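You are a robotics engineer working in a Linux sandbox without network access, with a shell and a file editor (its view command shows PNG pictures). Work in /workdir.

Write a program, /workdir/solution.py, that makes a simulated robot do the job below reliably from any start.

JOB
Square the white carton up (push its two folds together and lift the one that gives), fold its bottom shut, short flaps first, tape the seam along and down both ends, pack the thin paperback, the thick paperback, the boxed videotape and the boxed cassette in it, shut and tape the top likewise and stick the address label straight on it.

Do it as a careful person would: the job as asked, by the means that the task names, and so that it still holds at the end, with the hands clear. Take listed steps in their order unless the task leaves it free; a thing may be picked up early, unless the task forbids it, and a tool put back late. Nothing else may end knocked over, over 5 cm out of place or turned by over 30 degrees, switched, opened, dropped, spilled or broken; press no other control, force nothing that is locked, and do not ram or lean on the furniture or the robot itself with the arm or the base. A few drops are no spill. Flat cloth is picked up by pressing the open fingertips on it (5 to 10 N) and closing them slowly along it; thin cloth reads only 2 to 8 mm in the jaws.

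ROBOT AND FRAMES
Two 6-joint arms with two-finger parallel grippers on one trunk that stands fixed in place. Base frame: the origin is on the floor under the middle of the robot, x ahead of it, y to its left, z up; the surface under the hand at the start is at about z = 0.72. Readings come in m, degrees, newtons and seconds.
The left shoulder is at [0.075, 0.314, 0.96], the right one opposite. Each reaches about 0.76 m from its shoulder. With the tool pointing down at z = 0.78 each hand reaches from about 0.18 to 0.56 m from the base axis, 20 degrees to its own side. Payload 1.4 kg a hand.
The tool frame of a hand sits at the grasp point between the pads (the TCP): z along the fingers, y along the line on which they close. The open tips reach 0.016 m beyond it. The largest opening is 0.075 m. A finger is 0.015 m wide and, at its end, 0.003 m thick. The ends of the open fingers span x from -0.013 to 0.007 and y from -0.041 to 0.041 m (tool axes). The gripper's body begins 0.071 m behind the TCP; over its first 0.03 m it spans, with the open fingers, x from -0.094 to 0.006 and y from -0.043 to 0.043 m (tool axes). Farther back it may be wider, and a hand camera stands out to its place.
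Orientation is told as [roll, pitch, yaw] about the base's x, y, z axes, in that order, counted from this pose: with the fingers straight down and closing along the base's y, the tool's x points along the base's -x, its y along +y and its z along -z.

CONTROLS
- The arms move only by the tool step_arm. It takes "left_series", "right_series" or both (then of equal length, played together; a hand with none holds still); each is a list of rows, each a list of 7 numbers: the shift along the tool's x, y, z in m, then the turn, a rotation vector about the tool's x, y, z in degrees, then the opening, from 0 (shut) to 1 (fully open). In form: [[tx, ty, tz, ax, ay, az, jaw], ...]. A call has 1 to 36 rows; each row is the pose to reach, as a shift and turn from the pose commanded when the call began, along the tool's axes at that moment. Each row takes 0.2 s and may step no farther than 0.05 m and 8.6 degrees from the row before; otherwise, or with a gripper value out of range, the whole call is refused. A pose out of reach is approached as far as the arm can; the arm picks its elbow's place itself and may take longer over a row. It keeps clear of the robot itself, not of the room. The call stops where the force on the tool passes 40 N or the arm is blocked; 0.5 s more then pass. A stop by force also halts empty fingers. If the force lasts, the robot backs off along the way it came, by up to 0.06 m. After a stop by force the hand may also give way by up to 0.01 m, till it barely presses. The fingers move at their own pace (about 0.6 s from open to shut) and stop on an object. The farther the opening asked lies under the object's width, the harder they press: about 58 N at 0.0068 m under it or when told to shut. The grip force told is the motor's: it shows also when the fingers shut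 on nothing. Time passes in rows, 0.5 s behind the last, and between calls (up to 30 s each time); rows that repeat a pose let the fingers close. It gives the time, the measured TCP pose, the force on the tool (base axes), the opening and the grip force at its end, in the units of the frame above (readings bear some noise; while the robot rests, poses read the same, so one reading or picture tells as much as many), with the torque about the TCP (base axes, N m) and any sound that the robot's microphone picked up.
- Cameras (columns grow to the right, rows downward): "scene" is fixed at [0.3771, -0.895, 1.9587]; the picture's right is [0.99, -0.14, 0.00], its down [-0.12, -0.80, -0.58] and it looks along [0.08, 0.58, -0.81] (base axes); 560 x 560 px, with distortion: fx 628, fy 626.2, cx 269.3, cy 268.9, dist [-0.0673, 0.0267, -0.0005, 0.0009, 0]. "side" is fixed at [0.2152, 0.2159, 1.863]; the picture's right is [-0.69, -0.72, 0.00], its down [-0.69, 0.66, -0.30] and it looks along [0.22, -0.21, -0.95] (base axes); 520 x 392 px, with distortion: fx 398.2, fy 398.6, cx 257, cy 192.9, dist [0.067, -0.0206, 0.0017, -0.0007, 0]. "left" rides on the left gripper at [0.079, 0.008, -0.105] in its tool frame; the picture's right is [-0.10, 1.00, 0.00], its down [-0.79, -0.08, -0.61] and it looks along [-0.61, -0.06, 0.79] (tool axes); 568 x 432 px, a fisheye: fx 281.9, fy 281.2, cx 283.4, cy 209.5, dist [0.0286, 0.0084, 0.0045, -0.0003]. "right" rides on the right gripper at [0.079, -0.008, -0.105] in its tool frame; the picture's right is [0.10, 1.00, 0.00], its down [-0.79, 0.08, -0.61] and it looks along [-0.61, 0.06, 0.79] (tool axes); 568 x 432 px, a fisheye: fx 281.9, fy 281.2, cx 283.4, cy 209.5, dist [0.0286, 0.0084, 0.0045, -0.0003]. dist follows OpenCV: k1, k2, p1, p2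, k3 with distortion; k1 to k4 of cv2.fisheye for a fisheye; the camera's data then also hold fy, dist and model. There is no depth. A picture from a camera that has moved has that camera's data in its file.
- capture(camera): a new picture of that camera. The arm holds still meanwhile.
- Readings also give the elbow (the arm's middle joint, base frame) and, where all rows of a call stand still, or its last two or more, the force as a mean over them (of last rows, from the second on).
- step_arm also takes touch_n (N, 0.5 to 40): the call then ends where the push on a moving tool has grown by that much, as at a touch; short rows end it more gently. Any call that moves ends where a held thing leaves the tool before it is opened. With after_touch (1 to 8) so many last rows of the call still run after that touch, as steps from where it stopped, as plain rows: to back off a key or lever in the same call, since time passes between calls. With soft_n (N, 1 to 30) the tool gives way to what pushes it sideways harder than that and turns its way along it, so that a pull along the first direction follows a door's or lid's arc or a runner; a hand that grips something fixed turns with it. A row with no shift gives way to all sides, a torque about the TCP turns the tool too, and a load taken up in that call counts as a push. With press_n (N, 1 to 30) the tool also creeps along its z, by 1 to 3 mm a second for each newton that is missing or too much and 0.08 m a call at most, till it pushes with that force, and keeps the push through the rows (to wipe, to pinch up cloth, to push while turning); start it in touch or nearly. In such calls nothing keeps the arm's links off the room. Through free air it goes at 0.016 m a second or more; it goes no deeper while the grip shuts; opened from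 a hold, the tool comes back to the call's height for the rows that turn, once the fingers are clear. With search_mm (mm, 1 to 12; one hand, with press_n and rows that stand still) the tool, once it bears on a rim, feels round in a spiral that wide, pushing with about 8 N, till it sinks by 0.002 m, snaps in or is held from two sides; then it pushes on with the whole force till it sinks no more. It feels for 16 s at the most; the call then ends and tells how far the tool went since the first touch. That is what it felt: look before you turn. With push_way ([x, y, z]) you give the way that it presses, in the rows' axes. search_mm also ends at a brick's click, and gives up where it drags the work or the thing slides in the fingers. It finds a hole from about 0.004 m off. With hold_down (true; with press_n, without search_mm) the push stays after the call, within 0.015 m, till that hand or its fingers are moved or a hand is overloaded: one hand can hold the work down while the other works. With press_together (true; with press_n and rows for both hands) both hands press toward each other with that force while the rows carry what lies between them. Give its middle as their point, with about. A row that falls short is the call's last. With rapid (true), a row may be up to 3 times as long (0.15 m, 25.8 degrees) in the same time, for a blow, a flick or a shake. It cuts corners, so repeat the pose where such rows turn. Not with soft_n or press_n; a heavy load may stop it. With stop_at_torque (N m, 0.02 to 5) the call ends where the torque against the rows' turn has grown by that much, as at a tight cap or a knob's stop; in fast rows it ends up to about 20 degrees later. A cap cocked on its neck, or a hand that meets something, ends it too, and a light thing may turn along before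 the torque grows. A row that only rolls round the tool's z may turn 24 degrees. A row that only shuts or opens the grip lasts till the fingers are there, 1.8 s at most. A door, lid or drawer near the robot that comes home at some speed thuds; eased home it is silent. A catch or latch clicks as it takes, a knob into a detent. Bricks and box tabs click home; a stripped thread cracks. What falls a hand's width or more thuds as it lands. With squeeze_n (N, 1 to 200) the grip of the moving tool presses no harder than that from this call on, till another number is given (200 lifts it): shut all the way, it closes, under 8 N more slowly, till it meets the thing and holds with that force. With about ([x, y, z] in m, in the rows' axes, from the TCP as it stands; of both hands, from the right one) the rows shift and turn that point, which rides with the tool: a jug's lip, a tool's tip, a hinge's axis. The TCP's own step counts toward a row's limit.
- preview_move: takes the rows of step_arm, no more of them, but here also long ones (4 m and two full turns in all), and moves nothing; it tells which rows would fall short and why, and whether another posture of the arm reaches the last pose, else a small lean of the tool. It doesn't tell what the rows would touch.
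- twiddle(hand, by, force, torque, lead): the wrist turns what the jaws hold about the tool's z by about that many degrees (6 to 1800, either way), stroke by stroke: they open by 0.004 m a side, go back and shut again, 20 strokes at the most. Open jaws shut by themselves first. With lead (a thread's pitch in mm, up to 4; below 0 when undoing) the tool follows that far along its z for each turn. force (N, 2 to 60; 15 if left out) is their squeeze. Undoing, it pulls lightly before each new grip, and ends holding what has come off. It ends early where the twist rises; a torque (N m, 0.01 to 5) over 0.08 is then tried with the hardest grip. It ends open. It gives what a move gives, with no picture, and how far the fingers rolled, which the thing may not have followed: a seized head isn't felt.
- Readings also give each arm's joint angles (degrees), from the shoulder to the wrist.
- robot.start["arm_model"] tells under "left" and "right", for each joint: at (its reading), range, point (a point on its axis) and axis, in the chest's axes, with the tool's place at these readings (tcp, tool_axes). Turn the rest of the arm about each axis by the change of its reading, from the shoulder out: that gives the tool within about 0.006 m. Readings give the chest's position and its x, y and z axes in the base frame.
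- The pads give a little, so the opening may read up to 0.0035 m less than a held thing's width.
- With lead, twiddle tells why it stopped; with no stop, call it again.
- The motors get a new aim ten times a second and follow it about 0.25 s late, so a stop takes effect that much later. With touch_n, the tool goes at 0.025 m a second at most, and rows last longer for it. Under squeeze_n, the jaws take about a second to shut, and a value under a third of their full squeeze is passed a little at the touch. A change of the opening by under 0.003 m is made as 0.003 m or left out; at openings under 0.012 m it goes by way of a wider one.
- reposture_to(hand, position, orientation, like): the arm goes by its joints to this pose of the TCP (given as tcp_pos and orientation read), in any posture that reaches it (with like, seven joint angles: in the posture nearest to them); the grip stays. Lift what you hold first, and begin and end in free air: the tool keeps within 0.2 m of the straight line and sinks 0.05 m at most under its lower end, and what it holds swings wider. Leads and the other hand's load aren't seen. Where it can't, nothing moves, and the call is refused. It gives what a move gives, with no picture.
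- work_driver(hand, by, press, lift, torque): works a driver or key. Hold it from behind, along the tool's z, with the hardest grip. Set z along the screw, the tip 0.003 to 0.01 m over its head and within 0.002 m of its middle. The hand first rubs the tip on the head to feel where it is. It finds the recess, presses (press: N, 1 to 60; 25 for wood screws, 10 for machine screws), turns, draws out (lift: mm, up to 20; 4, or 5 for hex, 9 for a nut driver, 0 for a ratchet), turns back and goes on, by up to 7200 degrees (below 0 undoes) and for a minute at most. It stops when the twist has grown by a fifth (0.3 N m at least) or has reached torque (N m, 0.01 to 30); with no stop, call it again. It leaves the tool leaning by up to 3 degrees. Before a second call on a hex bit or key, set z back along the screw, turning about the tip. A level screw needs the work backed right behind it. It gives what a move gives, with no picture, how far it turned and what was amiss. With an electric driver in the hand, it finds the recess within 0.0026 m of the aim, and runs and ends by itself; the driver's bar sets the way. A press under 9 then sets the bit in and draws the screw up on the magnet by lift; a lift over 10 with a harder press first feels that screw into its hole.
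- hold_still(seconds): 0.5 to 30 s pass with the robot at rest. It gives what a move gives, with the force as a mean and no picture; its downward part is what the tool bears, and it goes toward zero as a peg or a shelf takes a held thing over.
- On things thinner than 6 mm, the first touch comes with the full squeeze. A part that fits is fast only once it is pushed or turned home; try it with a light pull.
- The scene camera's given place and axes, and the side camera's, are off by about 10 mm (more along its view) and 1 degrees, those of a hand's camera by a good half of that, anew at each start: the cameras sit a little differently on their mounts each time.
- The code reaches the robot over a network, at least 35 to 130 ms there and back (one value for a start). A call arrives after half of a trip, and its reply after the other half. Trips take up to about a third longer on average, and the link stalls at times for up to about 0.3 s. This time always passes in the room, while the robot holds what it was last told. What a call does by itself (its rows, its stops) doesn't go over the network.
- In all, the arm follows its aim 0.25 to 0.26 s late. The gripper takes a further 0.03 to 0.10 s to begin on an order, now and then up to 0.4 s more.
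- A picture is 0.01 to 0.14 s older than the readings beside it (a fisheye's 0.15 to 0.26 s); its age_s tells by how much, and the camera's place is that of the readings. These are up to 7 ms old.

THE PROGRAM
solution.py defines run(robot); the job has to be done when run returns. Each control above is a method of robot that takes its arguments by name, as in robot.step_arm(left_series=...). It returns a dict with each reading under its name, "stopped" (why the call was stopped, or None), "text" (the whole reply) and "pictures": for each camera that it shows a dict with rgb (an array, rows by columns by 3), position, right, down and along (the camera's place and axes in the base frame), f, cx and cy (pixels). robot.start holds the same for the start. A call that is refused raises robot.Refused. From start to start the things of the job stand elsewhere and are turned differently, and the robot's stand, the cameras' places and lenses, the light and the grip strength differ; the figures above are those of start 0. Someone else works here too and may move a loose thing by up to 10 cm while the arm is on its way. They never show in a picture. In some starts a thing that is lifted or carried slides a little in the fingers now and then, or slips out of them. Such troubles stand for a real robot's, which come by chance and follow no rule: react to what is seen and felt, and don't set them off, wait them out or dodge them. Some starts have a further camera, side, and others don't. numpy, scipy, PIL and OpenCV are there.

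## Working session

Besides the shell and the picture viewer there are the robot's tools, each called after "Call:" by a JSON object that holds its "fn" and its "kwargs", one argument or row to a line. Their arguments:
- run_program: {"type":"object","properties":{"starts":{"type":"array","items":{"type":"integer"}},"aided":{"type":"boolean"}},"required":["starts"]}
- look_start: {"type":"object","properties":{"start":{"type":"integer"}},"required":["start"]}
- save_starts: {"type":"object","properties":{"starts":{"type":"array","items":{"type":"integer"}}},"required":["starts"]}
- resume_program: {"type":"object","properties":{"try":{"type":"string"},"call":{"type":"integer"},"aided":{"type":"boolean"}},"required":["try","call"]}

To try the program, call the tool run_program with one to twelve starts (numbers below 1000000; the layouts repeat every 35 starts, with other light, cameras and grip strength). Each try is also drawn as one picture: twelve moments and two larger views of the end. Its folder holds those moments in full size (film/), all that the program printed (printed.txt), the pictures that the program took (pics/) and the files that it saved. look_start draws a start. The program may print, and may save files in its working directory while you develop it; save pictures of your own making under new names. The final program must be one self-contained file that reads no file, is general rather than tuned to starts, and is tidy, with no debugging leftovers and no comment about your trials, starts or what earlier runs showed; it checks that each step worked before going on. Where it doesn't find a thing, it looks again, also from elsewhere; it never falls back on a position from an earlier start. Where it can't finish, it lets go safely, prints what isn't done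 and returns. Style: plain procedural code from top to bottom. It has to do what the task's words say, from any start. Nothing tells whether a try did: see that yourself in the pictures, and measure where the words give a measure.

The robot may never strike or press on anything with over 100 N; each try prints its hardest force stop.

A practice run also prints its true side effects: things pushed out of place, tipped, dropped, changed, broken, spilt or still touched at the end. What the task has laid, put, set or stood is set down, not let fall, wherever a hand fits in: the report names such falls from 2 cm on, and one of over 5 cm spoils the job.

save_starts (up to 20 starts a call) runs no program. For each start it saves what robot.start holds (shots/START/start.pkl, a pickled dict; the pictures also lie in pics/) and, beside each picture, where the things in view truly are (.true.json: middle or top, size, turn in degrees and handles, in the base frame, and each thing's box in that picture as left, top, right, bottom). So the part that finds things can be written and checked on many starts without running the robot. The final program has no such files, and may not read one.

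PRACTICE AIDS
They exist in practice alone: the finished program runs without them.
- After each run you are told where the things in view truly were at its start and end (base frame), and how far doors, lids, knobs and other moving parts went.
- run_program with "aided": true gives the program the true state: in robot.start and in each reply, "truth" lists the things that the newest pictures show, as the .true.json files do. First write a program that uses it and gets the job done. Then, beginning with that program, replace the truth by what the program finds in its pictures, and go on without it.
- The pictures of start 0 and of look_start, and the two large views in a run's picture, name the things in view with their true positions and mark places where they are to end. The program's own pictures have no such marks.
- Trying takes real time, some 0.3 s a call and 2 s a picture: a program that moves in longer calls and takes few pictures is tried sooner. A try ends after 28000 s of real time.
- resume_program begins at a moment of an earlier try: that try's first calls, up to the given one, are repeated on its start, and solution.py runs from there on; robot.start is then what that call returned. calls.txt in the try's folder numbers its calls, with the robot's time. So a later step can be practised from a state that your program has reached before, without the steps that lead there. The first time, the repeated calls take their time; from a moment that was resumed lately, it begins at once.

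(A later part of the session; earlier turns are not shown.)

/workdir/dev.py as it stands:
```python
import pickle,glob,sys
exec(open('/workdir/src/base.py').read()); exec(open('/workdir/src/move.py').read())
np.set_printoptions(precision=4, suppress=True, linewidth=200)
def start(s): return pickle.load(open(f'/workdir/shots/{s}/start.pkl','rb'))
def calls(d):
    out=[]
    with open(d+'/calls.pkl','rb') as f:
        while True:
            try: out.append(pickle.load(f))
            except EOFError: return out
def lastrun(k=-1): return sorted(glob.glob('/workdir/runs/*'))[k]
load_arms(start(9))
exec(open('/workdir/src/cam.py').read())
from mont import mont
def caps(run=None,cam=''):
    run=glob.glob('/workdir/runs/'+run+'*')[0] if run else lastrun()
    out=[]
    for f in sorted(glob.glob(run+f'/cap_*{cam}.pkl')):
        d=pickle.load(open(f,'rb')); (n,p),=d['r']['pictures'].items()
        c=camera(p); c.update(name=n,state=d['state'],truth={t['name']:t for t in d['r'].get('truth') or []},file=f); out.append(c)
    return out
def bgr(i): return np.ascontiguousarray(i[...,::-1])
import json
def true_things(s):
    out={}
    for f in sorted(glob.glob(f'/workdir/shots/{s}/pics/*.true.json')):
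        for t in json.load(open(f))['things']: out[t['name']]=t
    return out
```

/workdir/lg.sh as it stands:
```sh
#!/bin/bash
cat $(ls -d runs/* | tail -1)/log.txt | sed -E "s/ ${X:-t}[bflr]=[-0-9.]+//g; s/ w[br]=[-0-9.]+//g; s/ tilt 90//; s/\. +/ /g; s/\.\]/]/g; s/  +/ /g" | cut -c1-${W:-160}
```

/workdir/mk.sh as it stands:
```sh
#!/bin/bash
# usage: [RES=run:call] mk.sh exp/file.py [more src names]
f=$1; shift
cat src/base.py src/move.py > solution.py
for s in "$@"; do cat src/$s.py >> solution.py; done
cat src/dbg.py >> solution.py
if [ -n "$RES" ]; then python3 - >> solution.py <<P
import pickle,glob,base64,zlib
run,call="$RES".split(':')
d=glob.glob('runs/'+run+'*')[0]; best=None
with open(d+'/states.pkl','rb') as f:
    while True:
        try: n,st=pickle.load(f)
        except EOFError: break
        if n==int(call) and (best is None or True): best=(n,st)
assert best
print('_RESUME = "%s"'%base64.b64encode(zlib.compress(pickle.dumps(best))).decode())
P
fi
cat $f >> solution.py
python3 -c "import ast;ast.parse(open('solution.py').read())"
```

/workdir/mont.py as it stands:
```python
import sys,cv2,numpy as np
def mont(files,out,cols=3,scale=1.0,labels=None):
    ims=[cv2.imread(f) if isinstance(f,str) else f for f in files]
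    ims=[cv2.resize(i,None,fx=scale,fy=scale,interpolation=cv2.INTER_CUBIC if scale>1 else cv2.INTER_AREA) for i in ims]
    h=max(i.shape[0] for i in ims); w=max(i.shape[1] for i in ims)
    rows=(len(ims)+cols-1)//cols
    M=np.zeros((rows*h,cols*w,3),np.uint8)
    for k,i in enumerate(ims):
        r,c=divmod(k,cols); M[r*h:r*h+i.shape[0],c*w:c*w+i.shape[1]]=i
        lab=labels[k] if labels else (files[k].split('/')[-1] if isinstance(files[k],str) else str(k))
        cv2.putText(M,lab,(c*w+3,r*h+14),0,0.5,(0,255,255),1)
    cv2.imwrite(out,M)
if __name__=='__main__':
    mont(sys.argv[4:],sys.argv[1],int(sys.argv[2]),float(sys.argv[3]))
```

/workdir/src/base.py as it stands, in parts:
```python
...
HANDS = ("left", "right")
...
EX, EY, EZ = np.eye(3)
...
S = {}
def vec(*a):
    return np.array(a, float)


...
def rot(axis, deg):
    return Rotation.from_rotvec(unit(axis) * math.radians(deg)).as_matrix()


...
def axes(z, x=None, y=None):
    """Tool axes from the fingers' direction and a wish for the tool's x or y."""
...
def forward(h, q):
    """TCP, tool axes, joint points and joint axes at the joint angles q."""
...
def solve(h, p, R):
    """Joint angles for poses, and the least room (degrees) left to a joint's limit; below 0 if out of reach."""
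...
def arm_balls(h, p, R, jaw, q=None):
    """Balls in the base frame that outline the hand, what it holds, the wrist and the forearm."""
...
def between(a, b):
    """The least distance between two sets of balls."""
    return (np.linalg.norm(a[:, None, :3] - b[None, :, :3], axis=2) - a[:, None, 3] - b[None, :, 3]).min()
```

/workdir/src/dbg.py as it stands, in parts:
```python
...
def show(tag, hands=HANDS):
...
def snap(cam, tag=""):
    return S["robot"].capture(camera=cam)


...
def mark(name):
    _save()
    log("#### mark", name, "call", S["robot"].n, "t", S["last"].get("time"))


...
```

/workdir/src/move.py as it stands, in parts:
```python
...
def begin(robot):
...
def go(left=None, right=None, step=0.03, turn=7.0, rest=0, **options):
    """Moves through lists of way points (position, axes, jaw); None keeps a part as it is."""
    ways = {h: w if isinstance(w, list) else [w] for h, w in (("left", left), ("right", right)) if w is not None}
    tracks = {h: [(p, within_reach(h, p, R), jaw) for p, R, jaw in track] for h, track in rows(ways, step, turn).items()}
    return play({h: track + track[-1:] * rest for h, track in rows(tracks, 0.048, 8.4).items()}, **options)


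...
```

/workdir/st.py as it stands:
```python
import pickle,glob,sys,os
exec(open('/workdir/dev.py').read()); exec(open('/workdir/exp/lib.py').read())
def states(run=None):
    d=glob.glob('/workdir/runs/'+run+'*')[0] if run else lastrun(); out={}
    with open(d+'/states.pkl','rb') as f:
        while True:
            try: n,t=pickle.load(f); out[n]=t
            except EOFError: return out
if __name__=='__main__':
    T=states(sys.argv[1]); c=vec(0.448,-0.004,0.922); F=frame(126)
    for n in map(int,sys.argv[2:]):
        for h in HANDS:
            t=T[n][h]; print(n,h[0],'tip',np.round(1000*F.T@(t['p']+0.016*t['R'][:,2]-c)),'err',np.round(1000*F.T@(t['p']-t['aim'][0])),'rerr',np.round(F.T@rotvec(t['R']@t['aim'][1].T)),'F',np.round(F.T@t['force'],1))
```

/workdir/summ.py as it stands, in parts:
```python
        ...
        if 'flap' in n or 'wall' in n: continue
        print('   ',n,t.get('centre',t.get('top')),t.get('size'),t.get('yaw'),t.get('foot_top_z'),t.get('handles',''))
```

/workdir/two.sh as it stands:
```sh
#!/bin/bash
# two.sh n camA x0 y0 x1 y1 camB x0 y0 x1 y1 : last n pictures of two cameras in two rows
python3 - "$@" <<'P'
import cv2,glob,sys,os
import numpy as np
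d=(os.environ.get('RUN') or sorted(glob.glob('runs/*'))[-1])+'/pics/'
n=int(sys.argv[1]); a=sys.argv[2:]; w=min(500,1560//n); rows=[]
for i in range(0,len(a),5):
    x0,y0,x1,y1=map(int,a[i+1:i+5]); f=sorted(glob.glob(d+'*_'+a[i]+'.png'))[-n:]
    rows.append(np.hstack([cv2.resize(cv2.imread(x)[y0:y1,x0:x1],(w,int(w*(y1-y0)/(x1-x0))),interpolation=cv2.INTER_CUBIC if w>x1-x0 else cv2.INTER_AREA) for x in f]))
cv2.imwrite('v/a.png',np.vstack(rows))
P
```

Call:
{"fn": "resume_program", "kwargs": {
  "try": "049_start9",
  "call": 132,
  "aided": true
}}

```text
start 9: the program ran to its end; ended at 264 s after 32 calls; force stops 0; side effects: post gun is still touched; post carton back bottom is still touched; picture: runs/059_start9/film.png
truly, at the start (base frame, m): white carton middle [0.495, 0.045, 0.722], turned -90.0 degrees; thin paperback middle [0.639, 0.417, 0.782], turned -132.0 degrees; white carton inside top [0.437, 0.045, 0.798], turned -90.0 degrees; thick paperback middle [0.601, 0.375, 0.783], turned -132.0 degrees; boxed videotape middle [0.561, 0.331, 0.78], turned -132.0 degrees; boxed cassette middle [0.525, 0.292, 0.763], turned -132.0 degrees; address label middle [0.445, -0.448, 0.803], turned -90.0 degrees; white carton back bottom flap middle [0.393, -0.105, 0.731], turned to 0.0 degrees (shut 90.0, open 0.0); white carton front bottom flap middle [0.393, 0.045, 0.722], turned to 0.0 degrees (shut 90.0, open 0.0); white carton left bottom flap middle [0.397, 0.08, 0.728], turned to 0.0 degrees (shut 90.0, open 0.0); white carton back wall middle [0.494, -0.105, 0.731], turned to 178.0 degrees (shut 90.0, open 0.0); white carton left wall middle [0.495, 0.08, 0.728], turned to 2.0 degrees (shut 90.0, open 0.0); white carton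 back top flap middle [0.596, -0.105, 0.731], turned to 0.0 degrees (shut 90.0, open 0.0); white carton front top flap middle [0.596, 0.045, 0.722], turned to 0.0 degrees (shut 90.0, open 0.0); white carton left top flap middle [0.592, 0.08, 0.728], turned to 0.0 degrees (shut 90.0, open 0.0); blue tape gun middle [0.508, -0.306, 0.757], turned 2.0 degrees
truly, at the end (base frame, m): white carton middle [0.426, -0.047, 0.859], turned -48.0 degrees; thin paperback middle [0.639, 0.417, 0.782], turned -132.0 degrees; white carton inside top [0.483, 0.004, 0.916], turned -48.0 degrees; thick paperback middle [0.601, 0.375, 0.783], turned -132.0 degrees; boxed videotape middle [0.561, 0.331, 0.78], turned -132.0 degrees; boxed cassette middle [0.525, 0.292, 0.763], turned -132.0 degrees; address label middle [0.445, -0.448, 0.803], turned -90.0 degrees; white carton back bottom flap middle [0.512, 0.03, 0.925], turned to 85.5 degrees (shut 90.0, open 0.0); white carton left bottom flap middle [0.433, 0.059, 0.919], turned to 89.4 degrees (shut 90.0, open 0.0); white carton back wall middle [0.54, 0.056, 0.859], turned to 90.2 degrees (shut 90.0, open 0.0); blue tape gun middle [0.394, 0.129, 1.082], turned -58.0 degrees; white carton left wall middle [0.408, 0.087, 0.859], turned to 89.8 degrees (shut 90.0, open 0.0); white carton front bottom flap middle [0.449, -0.027, 0.945], turned to 53.3 degrees (shut 90.0, open 0.0); white carton right bottom flap middle [0.533, -0.05, 0.919], turned to 89.4 degrees (shut 90.0, open 0.0); white carton back top flap middle [0.539, 0.055, 0.758], turned to 1.7 degrees (shut 90.0, open 0.0); white carton left top flap middle [0.408, 0.087, 0.761], turned to -0.0 degrees (shut 90.0, open 0.0)
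truly, parts that move: white carton back bottom flap turns from 90 (shut) to 0 (open) degrees: 0 at the start, 0 to 90.3 on the way, 85.5 at the end; white carton front bottom flap turns from 90 (shut) to 0 (open) degrees: 0 at the start, 0 to 90.3 on the way, 53.3 at the end; white carton left bottom flap turns from 90 (shut) to 0 (open) degrees: 0 at the start, 0 to 90 on the way, 89.4 at the end; white carton back wall turns from 90 (shut) to 0 (open) degrees: 178 at the start, 90.2 to 178 on the way, 90.2 at the end; white carton left wall turns from 90 (shut) to 0 (open) degrees: 2 at the start, 2 to 89.8 on the way, 89.8 at the end; white carton back top flap turns from 90 (shut) to 0 (open) degrees: 0 at the start, 0 to 1.7 on the way, 1.7 at the end; white carton front top flap turns from 90 (shut) to 0 (open) degrees: 0 at the start, 0 to 1.2 on the way, 1.2 at the end; white carton left top flap turns from 90 (shut) to 0 (open) degrees: 0 at the start, 0 to 0 on the way, -0 at the end
```

```bash
cd /workdir; ./lg.sh;  ./two.sh 3 scene 160 130 420 390
```

```text
free roller [-151 -14 -63] [-149 -9 -58] beta -59 F [-0.2 0.2 -2.1] c [ 0 0 -5]
up-62 roller [-125 -10 -3] [-125 -9 -5] beta -64 F [-2.7 -2.1 -7.4] c [ 0 0 -5]
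corner roller [-95 1 15] [-99 -12 23] beta -30 F [-3.9 -2.4 -5.6] c [ 0 0 -5]
mid roller [29 22 6] [35 1 19] beta -4 F [-1.4 -5.1 -1.9] c [ 0 0 -5]
 T hold t=253.5: C[0.426, -0.048, 0.859] yaw -48.0; bb=82.9 bf=75.9 bl=89.2 br=89.2 wl=89.8
 l tip [ 49 -54 -2] err [ 4 12 26] rerr [ 9 3 -1] F [ 0.5 0.2 13.5] w 0.0
#### mark hold call 150 t 253.5
near roller [125 19 -5] [142 -4 3] beta 26 F [-5.3 6.9 -7.4] c [ 0 0 -5]
round roller [119 17 -2] [134 -3 7] beta 28 F [-5.6 4.8 -2.7] c [ 1 -1 -5]
down roller [118 17 -1] [133 -6 8] beta 28 F [-4.6 1.6 -2 ] c [ 1 -1 -5]
#### mark down call 158 t 262.2
cut roller [118 17 -1] [133 -6 8] beta 28 F [-5.2 1.4 -1.7] c [ 1 -1 -5]
off roller [118 17 -1] [133 -6 8] beta 28 F [-4.6 1.5 -2.3] c [ 1 -1 -5]
```

View /workdir/v/a.png

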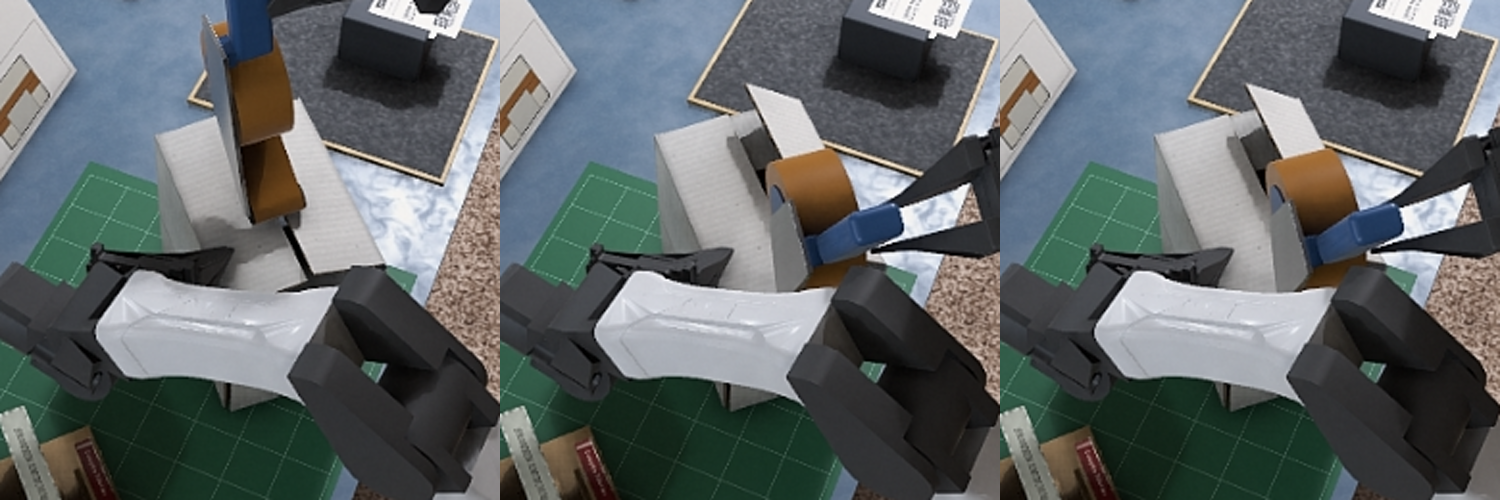

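```bash
cd /workdir; sed -n 140,150p runs/058_start9/calls.txt; cat > /tmp/a.py <<'P'
exec(open('/workdir/st.py').read().split("if __name__")[0])
rows_=[]
for run in ('048','049','050','052','053','055','056','057','059'):
    T=states(run); last=None
    for n,st in sorted(T.items()):
        if run=='048' and n<114: continue
        g=st['truth'].get('blue tape gun'); r=st['right']
        if not g or not g['fresh'] or r['width']>0.03 or 'handles' not in g: continue
        if last is not None and np.allclose(last,r['p']): continue
        last=r['p']
        h=vec(*g['handles'][0]); cc=vec(*g['centre'])
        rows_.append((run,n,r['q'],r['p'],r['R'],h,cc,r['aim']))
        print(run,n,np.round(r['q']).astype(int),'handle',np.round(1000*r['R'].T@(h-r['p'])),'centre',np.round(1000*r['R'].T@(cc-r['p'])),'dq',np.round(r['q']-solve('right',*r['aim'])[0],1))
pickle.dump(rows_,open('/tmp/gunrows.pkl','wb'))
P
python3 /tmp/a.py | sed -E 's/\. +/ /g; s/  +/ /g' | awk 'NR%3==1'
```

```text
140 227.7 s step_arm
141 227.8 s capture
142 228.8 s step_arm
143 230.0 s step_arm
144 230.9 s step_arm
145 231.0 s capture
146 232.0 s step_arm
147 232.1 s capture
148 233.6 s step_arm
149 235.4 s step_arm
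150 235.5 s capture
048 114 [-24 10 124 45 85 92] handle [-30 4 17.] centre [ 62 -15 34.] dq [ 0.5 0.5 0.2 -1.3 2.9 0.8]
049 121 [ 7 25 75 7 57 -5] handle [-33 5 8.] centre [ 56 -16 33.] dq [ 0.6 1.5 -0.5 6.2 1.9 0.3]
049 126 [ 8 19 97 -5 59 -12] handle [-33 8 9.] centre [ 55 -14 34.] dq [ 0.7 1.4 -0.1 5.6 1.3 0.5]
049 133 [11 15 96 -3 60 -9] handle [-34 4 8.] centre [ 55 -19 32.] dq [ 0.3 1.6 -0.6 3.6 3.9 -4.1]
049 145 [ 38 2 97 6 86 -10] handle [-38 7 9.] centre [ 51 -14 35.] dq [ 0.1 1.4 -0.9 0.4 -0.1 -0.4]
050 151 [ 38 2 97 6 86 -10] handle [-39 6 10.] centre [ 51 -14 35.] dq [ 0.3 1.3 -0.7 0.2 0.3 -0.4]
050 163 [ 75 21 103 -19 131 -31] handle [-38 5 12.] centre [ 52 -13 37.] dq [-0.1 1.2 -0.5 4.5 -1.6 3.6]
052 158 [ 74 16 95 -5 128 -28] handle [-38 4 12.] centre [ 53 -13 36.] dq [-0.1 1.2 -0.1 2.8 -1.5 2.1]
052 163 [ 76 21 103 -21 135 -35] handle [-39 3 12.] centre [ 52 -14 36.] dq [-0.1 1 -0.4 3.9 -1.1 3.8]
052 175 [ 59 6 109 -12 112 -12] handle [-37 10 11.] centre [52 -9 36.] dq [ 0.2 1.5 0 2.5 -0.1 1.1]
053 170 [ 71 16 106 -18 129 -28] handle [-37 6 11.] centre [ 52 -12 36.] dq [-0 1.6 -0.3 2.4 -0.3 1.8]
055 132 [ 8 18 93 -3 58 -11] handle [-34 6 9.] centre [ 55 -16 33.] dq [ 0.6 1.6 -0.4 4 1.8 -0.2]
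055 136 [ 6 22 91 -4 52 -2] handle [-33 4 7.] centre [ 57 -18 31.] dq [ 0 1.5 -0.7 3.1 4.1 -5.3]
055 141 [ 0 31 80 1 46 2] handle [-31 9 8.] centre [ 58 -13 33.] dq [ 0.4 0.8 -0.8 6.7 2.6 -2.6]
055 145 [ 2 28 76 4 46 6] handle [-30 7 7.] centre [ 58 -17 31.] dq [ 0.2 1.4 0.1 0.7 4.1 -5.2]
055 149 [-4 40 72 -2 38 12] handle [-28 11 8.] centre [ 61 -12 31.] dq [ 0.5 0.9 -0.6 4.8 2.2 -2.5]
055 154 [-4 39 62 8 38 13] handle [-28 12 9.] centre [ 61 -12 32.] dq [ 0.6 0.8 -0.3 3.3 1.9 -1.2]
055 157 [-6 48 68 -7 33 24] handle [-26 8 5.] centre [ 63 -17 28.] dq [-0 1.4 -1.5 2.8 4.4 -6.6]
056 134 [-13 88 25 -17 21 57] handle [-36 30 8.] centre [53 2 29.] dq [ 0.1 0.3 0.2 7 1.3 -7.9]
056 137 [-11 93 25 -18 28 79] handle [-12 11 0.] centre [ 78 -13 20.] dq [-0.1 0.4 0.9 1.2 2.4 -0.4]
057 150 [ 38 2 97 6 86 -10] handle [-39 7 10.] centre [ 51 -13 35.] dq [ 0.2 1.3 -0.7 0.3 0.2 -0.4]
057 155 [ 74 16 94 -5 128 -30] handle [-38 4 13.] centre [ 53 -14 37.] dq [-0.3 1.2 0.1 3.1 -1.9 2.8]
057 163 [ 64 10 110 -16 118 -20] handle [-38 9 11.] centre [ 51 -10 36.] dq [ 0.2 1.8 -0.3 2.3 -0 1.4]
059 134 [-12 76 38 -18 23 48] handle [-23 18 7.] centre [66 -7 27.] dq [ 0.2 -0.1 0.4 7.5 1.8 -6.9]
059 139 [-10 76 38 -15 26 60] handle [-16 8 4.] centre [ 73 -15 25.] dq [-0 1.1 -0.3 2.5 1 -4.4]
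059 143 [ 0 39 52 22 46 17] handle [-27 7 7.] centre [ 62 -15 31.] dq [ 0.5 1.8 -1.2 3.5 1.1 -1.4]
059 148 [30 12 78 20 80 1] handle [-34 9 10.] centre [ 55 -12 35.] dq [ 0.4 1.6 -0.6 2.5 0.1 0.5]
059 153 [ 68 18 78 14 125 -17] handle [-35 4 13.] centre [ 55 -14 36.] dq [ 0.1 -0 0.1 -0 0.1 0 ]
```

```bash
cd /workdir; cat > /tmp/b.py <<'P'
exec(open('/workdir/st.py').read().split("if __name__")[0])
R_=pickle.load(open('/tmp/gunrows.pkl','rb'))
R_=[r for r in R_ if not (r[0]=='059' and r[1]>150)]
Q=np.array([r[2] for r in R_]); DQ=np.array([r[2]-solve('right',*r[7])[0] for r in R_])
H=np.array([r[5] for r in R_]); C=np.array([r[6] for r in R_])
def tq(q):
    p,R,pts,dirs=forward('right',q); return np.cross(dirs,p+R@vec(0.06,-0.015,0.03)-pts)@(-EZ), np.cross(dirs,p+R@vec(-0.04,0,-0.1)-pts)@(-EZ)
TG=np.array([tq(q)[0] for q in Q]); TH=np.array([tq(q)[1] for q in Q])
def fit(use):
    def res(x):
        out=[]
        for q,dq,tg,th,h,c,r in zip(Q,DQ,TG,TH,H,C,R_):
            qq=q+x[6:12]*use[0]+x[12:18]*dq*use[1]+x[18:24]*th*use[2]+x[24:30]*np.tanh(dq/0.5)*use[3]
            p,R,_,_=forward('right',qq); p0,R0,_,_=forward('right',q); p=p+r[3]-p0
            out+=[(p+R@x[:3]/1000-h)*1000,(p+R@x[3:6]/1000-c)*1000]
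        return np.r_[np.concatenate(out),x[6:12]*0.3,x[12:18]*2,x[18:24]*0.03,x[24:]*0.5]
    s=least_squares(res,np.r_[-33,5,8,56,-16,33,np.zeros(24)])
    r=s.fun[:len(Q)*6]; print(use,'rms',r.std().round(2),'max',abs(r).max().round(1),'\n  ',s.x[:6].round(),'off',s.x[6:12].round(1),'k',s.x[12:18].round(2),'g',s.x[18:24].round(1),'lash',s.x[24:].round(2))
for use in ((0,0,0,0),(1,0,0,0),(1,1,0,0),(1,1,1,0),(1,1,1,1)): fit(use)
P
python3 /tmp/b.py
```

```text
(0, 0, 0, 0) rms 4.84 max 24.2 
   [-32.   8.   9.  58. -14.  32.] off [0. 0. 0. 0. 0. 0.] k [0. 0. 0. 0. 0. 0.] g [0. 0. 0. 0. 0. 0.] lash [0. 0. 0. 0. 0. 0.]
(1, 0, 0, 0) rms 2.93 max 24.9 
   [-24.   2.   9.  66. -19.  29.] off [-0.2  0.2 -0.3 -2.2 -3.  -0. ] k [0. 0. 0. 0. 0. 0.] g [0. 0. 0. 0. 0. 0.] lash [0. 0. 0. 0. 0. 0.]
(1, 1, 0, 0) rms 2.58 max 22.0 
   [-25.   0.  10.  66. -21.  30.] off [-0.3 -0.9  1.  -3.5 -3.9  0. ] k [ 0.09  0.3  -0.    0.09  0.48 -0.23] g [0. 0. 0. 0. 0. 0.] lash [0. 0. 0. 0. 0. 0.]
(1, 1, 1, 0) rms 2.39 max 21.2 
   [-23.   1.   9.  68. -20.  29.] off [-0.3 -0.2  4.2 -2.8 -3.5 -0. ] k [ 0.26  0.36  0.02  0.07  0.36 -0.26] g [ -0.   -1.  -11.   -1.5  30.9  26.8] lash [0. 0. 0. 0. 0. 0.]
(1, 1, 1, 1) rms 2.37 max 20.6 
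   [-23.   1.   9.  67. -20.  29.] off [-0.3  0.   4.1 -2.3 -3.6 -0. ] k [ 0.29  0.37  0.1   0.02  0.39 -0.3 ] g [  0.   -1.2 -10.5  -8.3  36.9  19.9] lash [-0.04 -0.16 -0.17  0.57 -0.15  0.26]
```

```bash
cd /workdir; sed -i 's/    s=least_squares(res,np.r_\[-33,5,8,56,-16,33,np.zeros(24)\])/    s=least_squares(res,np.r_[-33,5,8,56,-16,33,np.zeros(24)],loss="soft_l1",f_scale=1.0); global RR; RR=s.fun[:len(Q)*6].reshape(-1,6)/; s/r.std().round(2)/np.median(abs(r)).round(2)/' /tmp/b.py; cat >> /tmp/b.py <<'P'
for r,e,dq in zip(R_,RR,DQ):
    if abs(e).max()>4.5: print(r[0],r[1],r[2].round(),e.round(),dq.round(1))
P
python3 /tmp/b.py | sed -E 's/\. +/ /g; s/  +/ /g'
```

```text
(0, 0, 0, 0) rms 1.97 max 26.2 
 [-33 7 10 56 -15 34.] off [0 0 0 0 0 0.] k [0 0 0 0 0 0.] g [0 0 0 0 0 0.] lash [0 0 0 0 0 0.]
(1, 0, 0, 0) rms 0.91 max 27.7 
 [-22 1 7 68 -20 27.] off [-0.1 0.7 -1.2 -2 -3.3 0 ] k [0 0 0 0 0 0.] g [0 0 0 0 0 0.] lash [0 0 0 0 0 0.]
(1, 1, 0, 0) rms 0.81 max 25.2 
 [-22 0 8 69 -21 27.] off [-0.2 0 -0.6 -2.8 -3.6 -0 ] k [ 0.21 0.24 0.01 0.11 0.25 -0.04] g [0 0 0 0 0 0.] lash [0 0 0 0 0 0.]
(1, 1, 1, 0) rms 0.68 max 24.4 
 [-22 -1 9 69 -22 28.] off [-0.2 -0 2.2 -0.6 -3.9 0 ] k [ 0.3 0.29 0.06 0.09 0.16 -0.02] g [ 0 -0.9 -6.4 -16.8 48.7 -9.1] lash [0 0 0 0 0 0.]
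(1, 1, 1, 1) rms 0.7 max 24.2 
 [-22 -1 9 68 -22 28.] off [-0.2 -0.2 2.3 -0.7 -3.9 -0 ] k [0.07 0.29 0.15 0.09 0.16 0.01] g [ -0 -0.7 -6.7 -15.6 49.3 -4.4] lash [ 0.14 0.15 -0.08 -0.06 -0.07 -0.12]
048 114 [-24 10 124 45 85 92.] [ 1 17 9 -1 18 11.] [ 0.5 0.5 0.2 -1.3 2.9 0.8]
048 116 [ 1 25 60 36 63 13.] [-1 5 2 -3 3 2.] [ 0.7 0.9 -0.3 4.4 2.6 -0.4]
056 134 [-13 88 25 -17 21 57.] [ -7 1 -24 -12 -1 -21.] [ 0.1 0.3 0.2 7 1.3 -7.9]
056 135 [-13 88 26 -20 20 64.] [ 2 -1 -18 -3 -2 -15.] [ 0 0.8 -0.8 5 0.1 -6.3]
056 137 [-11 93 25 -18 28 79.] [ 7 1 -1 4 -2 -1.] [-0.1 0.4 0.9 1.2 2.4 -0.4]
056 139 [-11 87 28 -20 27 82.] [ 6 1 0 2 -3 -0.] [-0.1 2.4 -3.1 3.6 1.7 -0.4]
```

```bash
cd /workdir; python3 -c "import cv2,scipy;print(cv2.__version__,scipy.__version__,hasattr(cv2,'SIFT_create'))"; cat > /tmp/design.py <<'P'
exec(open('/workdir/dev.py').read())
rng=np.random.default_rng(1)
h='right'
MR=np.column_stack([(0.10,1,0),(-0.79,0.08,-0.61),(-0.61,0.06,0.79)]); U,_,V=np.linalg.svd(MR); MR=U@V; MP=vec(0.079,-0.008,-0.105)
def campose(q,x):
    p,R,_,_=forward(h,q+x[:6]); return p+R@(MP+x[6:9]/1000), R@MR@Rotation.from_rotvec(np.radians(x[9:12])).as_matrix()
pts=np.vstack([np.c_[rng.uniform(0.3,0.85,70),rng.uniform(-0.65,0.4,70),rng.uniform(0.72,0.76,70)],np.c_[rng.uniform(-1,2,40),rng.uniform(-2,2,40),np.zeros(40)]])
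cands=[]
while len(cands)<700:
    q=vec(rng.uniform(-25,60),rng.uniform(-35,45),rng.uniform(55,150),rng.uniform(0,80),rng.uniform(50,130),rng.uniform(-95,95))
    p,R,P,_=forward(h,q); b=arm_balls(h,p,R,1.0,q)
    if (b[:,2]-b[:,3]).min()<0.92 or np.hypot(p[0]-0.06,p[1]+0.3)>0.45 or p[0]<0.2 or p[1]>-0.03 or p[1]<-0.48 or b[:-7,0].min()<0.14: continue
    if solve(h,p,R)[1]<8: continue
    at,C=campose(q,np.zeros(12))
    if C[2,2]>-0.55: continue
    hit=at+C[:,2]*(0.72-at[2])/C[2,2]
    if not(0.25<hit[0]<0.7 and -0.55<hit[1]<0.15): continue
    cands.append(q)
def obs(q,x,P):
    at,C=campose(q,x); v=(P-at)@C; return v[:,:2]/np.linalg.norm(v,axis=1,keepdims=True),v
info=[]
for q in cands:
    o,v=obs(q,np.zeros(12),pts); vis=(v[:,2]>0)&(abs(o[:,0])<0.75)&(o[:,1]>-0.62)&((o[:,1]<0.0)|((abs(o[:,0])>0.45)&(o[:,1]<0.5)))
    Jx=np.stack([(obs(q,e*0.01,pts)[0]-o)/0.01 for e in np.eye(12)],-1); Jp=np.stack([(obs(q,np.zeros(12),pts+e*1e-4)[0]-o)/1e-4 for e in np.eye(3)],-1)
    # pose noise of 0.15 deg is put in as nuisance later
    info.append((Jx*vis[:,None,None],Jp*vis[:,None,None]))
work=[solve(h,vec(x,y,z),axes(vec(tx,ty,-1),x=rot(EZ,a)@-EX))[0] for x,y,z,tx,ty,a in ((0.4,-0.3,0.76,0,0,0),(0.45,-0.05,0.74,0.3,0.3,30),(0.5,0,0.93,0.5,0.5,40),(0.5,-0.1,0.93,0.6,0.3,110),(0.45,0.05,1.1,3,3,40))]
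A=np.vstack([np.stack([(forward(h,q+e[:6]*0.01)[0]-forward(h,q)[0])*1e5 for e in np.eye(12)],-1) for q in work]); A[:,0]=0
prior=np.diag(1/vec(0.01,1,1,3,3,3,5,5,5,0.5,0.5,0.5)**2)
def cov(sel):
    n=len(sel); N=12+6*n; Jp=np.concatenate([info[i][1] for i in sel],1)/0.003; Jx=np.zeros((len(pts),2*n,N))
    for k,i in enumerate(sel): Jx[:,2*k:2*k+2,:12]=info[i][0]/0.003; Jx[:,2*k:2*k+2,12+6*k:18+6*k]=info[i][0][:,:,:6]/0.003
    Hp=np.einsum('nki,nkj->nij',Jp,Jp)+1e-2*np.eye(3); B=np.einsum('nki,nkj->nij',Jp,Jx)
    F=Jx.reshape(-1,N); H=F.T@F-B.reshape(-1,N).T@np.linalg.solve(Hp,B).reshape(-1,N)
    H[:12,:12]+=prior; H[12:,12:]+=np.diag(np.tile(1/vec(0.06,0.06,0.06,0.15,0.15,0.15)**2,n))
    return np.linalg.inv(H)[:12,:12]
def cost(sel): C=cov(sel); return np.sqrt(np.trace(A@C@A.T)/len(work))
sel=[0,1]
for k in range(8):
    c=rng.choice(len(cands),150); sel.append(min(c,key=lambda i:cost(sel+[i])))
sel=sel[2:]
for k in range(8):
    c=list(rng.choice(len(cands),200))+[sel[k]]; sel[k]=min(c,key=lambda i:cost(sel[:k]+sel[k+1:]+[i]))
print(cost(sel),np.sqrt(np.diag(cov(sel))).round(2))
for i in sorted(sel,key=lambda i:cands[i][5]):
    q=cands[i]; at,C=campose(q,np.zeros(12)); print(q.round(),forward(h,q)[0].round(2),at.round(2),(at+C[:,2]*(0.72-at[2])/C[2,2]).round(2))
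P
time OMP_NUM_THREADS=1 python3 /tmp/design.py
```

```text
4.12.0 1.16.1 True
1.9269788861805754 [0.01 0.23 0.36 0.28 0.11 0.5  1.08 1.15 1.48 0.08 0.3  0.39]
[ 46.  -1.  70.  76. 127. -87.] [ 0.38 -0.17  1.22] [ 0.33 -0.22  1.33] [0.62 0.08 0.72]
[-17.  13.  74.  75.  88. -79.] [ 0.42 -0.45  1.06] [ 0.36 -0.52  1.15] [ 0.64 -0.21  0.72]
[ 10.  -2. 126.  23. 127. -71.] [ 0.41 -0.37  0.98] [ 0.32 -0.39  1.08] [ 0.63 -0.33  0.72]
[-21. -18. 118.  70.  70.  -5.] [ 0.26 -0.32  0.99] [ 0.15 -0.33  1.07] [ 0.63 -0.28  0.72]
[-21.  23.  82.  78.  65.   1.] [ 0.38 -0.34  0.97] [ 0.29 -0.37  1.07] [ 0.61 -0.29  0.72]
[ 47.   7. 105.  64.  92.  65.] [ 0.24 -0.06  0.94] [ 0.15 -0.04  1.04] [ 0.44 -0.09  0.72]
[ 13. -30. 120.  73.  93.  69.] [ 0.23 -0.23  1.01] [ 0.15 -0.17  1.1 ] [ 0.51 -0.43  0.72]
[35. -8. 87. 78. 79. 77.] [ 0.26 -0.07  1.11] [ 0.17 -0.07  1.21] [ 0.61 -0.09  0.72]
real	0m11.902s
user	0m11.466s
sys	0m0.121s
```

```bash
cd /workdir; cat > /tmp/a.py <<'P'
exec(open('/workdir/dev.py').read())
print({(tuple(np.round(np.array(start(s)['left_joint angles'])/10).astype(int)),tuple(np.round(np.array(start(s)['right_joint angles'])/10).astype(int))) for s in range(0,40,5)}.__repr__().replace('np.int64',''))
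Z=[]
for s in range(35):
    for n,t in true_things(s).items():
        if 'foot_top_z' in t and t['foot_top_z'][1]>0.845: Z.append((s,n,t.get('centre',t.get('top')),t['foot_top_z'][1]))
for z in Z:
    if np.hypot(z[2][0]-0.06,abs(z[2][1])-0.3)<0.75: print(z)
SURVEY=[(-21,10,85,75,70,-5),(-17,13,74,75,88,-79),(10,-2,122,27,125,-71),(5,15,70,80,100,80),(13,-30,120,73,93,69),(22,-15,115,30,65,5),(35,-8,87,78,79,77),(47,7,103,64,92,35),(46,-1,70,76,127,-87)]
for h in HANDS:
  for q in SURVEY:
    q=vec(*q); p,R,_,_=forward(h,q); b=arm_balls(h,p,R,1.0,q); at=p+R@vec(0.079,0,-0.105); al=R@vec(-0.61,0,0.79)
    if h=='left': print(p.round(2),at.round(2),(at+al*(0.72-at[2])/al[2]).round(2),(b[:,2]-b[:,3]).min().round(3))
for i in range(8):
  print([round(between(arm_balls('left',*forward('left',a)[:2],1.0,a),arm_balls('right',*forward('right',b)[:2],1.0,b)),2) for a,b in zip(np.linspace(SURVEY[8-i],SURVEY[7-i],4),np.linspace(SURVEY[i],SURVEY[i+1],4))].__repr__().replace('np.float64',''),end='')
P
python3 /tmp/a.py
```

```text
{(((1), (0), (0), (9), (9), (9), (1)), ((5), (2), (0), (7), (8), (9), (5))), (((-4), (0), (0), (9), (8), (9), (-4)), ((4), (2), (0), (8), (8), (9), (4))), (((-4), (0), (0), (10), (8), (9), (-4)), ((4), (1), (0), (8), (9), (9), (4))), (((-4), (0), (0), (10), (8), (9), (-4)), ((4), (1), (0), (9), (8), (9), (4))), (((3), (2), (0), (8), (8), (9), (3)), ((3), (2), (0), (8), (8), (9), (3))), (((-4), (0), (0), (10), (8), (9), (-4)), ((3), (2), (0), (8), (8), (9), (3))), (((-5), (0), (0), (9), (8), (9), (-5)), ((5), (3), (0), (6), (9), (9), (5))), (((1), (1), (0), (9), (8), (9), (1)), ((4), (2), (0), (8), (8), (9), (4)))}
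[0.37 0.36 1.02] [0.27 0.37 1.1 ] [0.77 0.34 0.72] 0.994
[0.42 0.45 1.06] [0.35 0.51 1.15] [0.67 0.21 0.72] 1.03
[0.42 0.37 0.99] [0.33 0.38 1.08] [0.68 0.31 0.72] 0.95
[0.44 0.25 1.06] [0.4  0.16 1.14] [0.62 0.63 0.72] 1.031
[0.24 0.23 1.01] [0.16 0.16 1.1 ] [0.48 0.45 0.72] 0.986
[0.35 0.1  1.05] [0.25 0.18 1.06] [ 28.74 -22.6    0.72] 1.027
[0.26 0.07 1.11] [0.17 0.06 1.21] [0.59 0.12 0.72] 1.081
[0.25 0.07 0.95] [0.16 0.09 1.05] [0.46 0.02 0.72] 0.933
[0.38 0.16 1.22] [0.33 0.22 1.32] [ 0.64 -0.11  0.72] 1.182
[(0.35), (0.32), (0.3), (0.31)][(0.31), (0.3), (0.29), (0.25)][(0.25), (0.26), (0.25), (0.21)][(0.21), (0.24), (0.28), (0.27)][(0.27), (0.28), (0.24), (0.21)][(0.21), (0.25), (0.26), (0.25)][(0.25), (0.29), (0.3), (0.31)][(0.31), (0.3), (0.32), (0.35)]
```

```bash
cd /workdir; cat > exp/e18.py <<'P'


SURVEY = [(-21, 10, 85, 75, 70, -5), (-17, 13, 74, 75, 88, -79), (10, -2, 122, 27, 125, -71), (5, 15, 70, 80, 100, 80), (13, -30, 120, 73, 93, 69),
          (22, -15, 115, 52, 65, 5), (35, -8, 87, 78, 79, 77), (47, 7, 103, 64, 92, 35), (46, -1, 70, 76, 127, -87)]


def run(robot):
    robot = begin(robot)
    for ql, qr in zip(SURVEY[::-1], SURVEY):
        ways = {h: [forward(h, q)[:2] + (1.0,) for q in np.linspace(solve(h, *S[h]["aim"])[0], to, 7)[1:]] for h, to in zip(HANDS, (ql, qr))}
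        go(**ways, step=0.045, turn=8, rest=2); show("pose")
        snap("left"); snap("right")
    snap("scene"); mark("surveyed")
P
cat exp/lib.py exp/e18.py > /tmp/x.py; ./mk.sh /tmp/x.py
```

```text
(no output)
```

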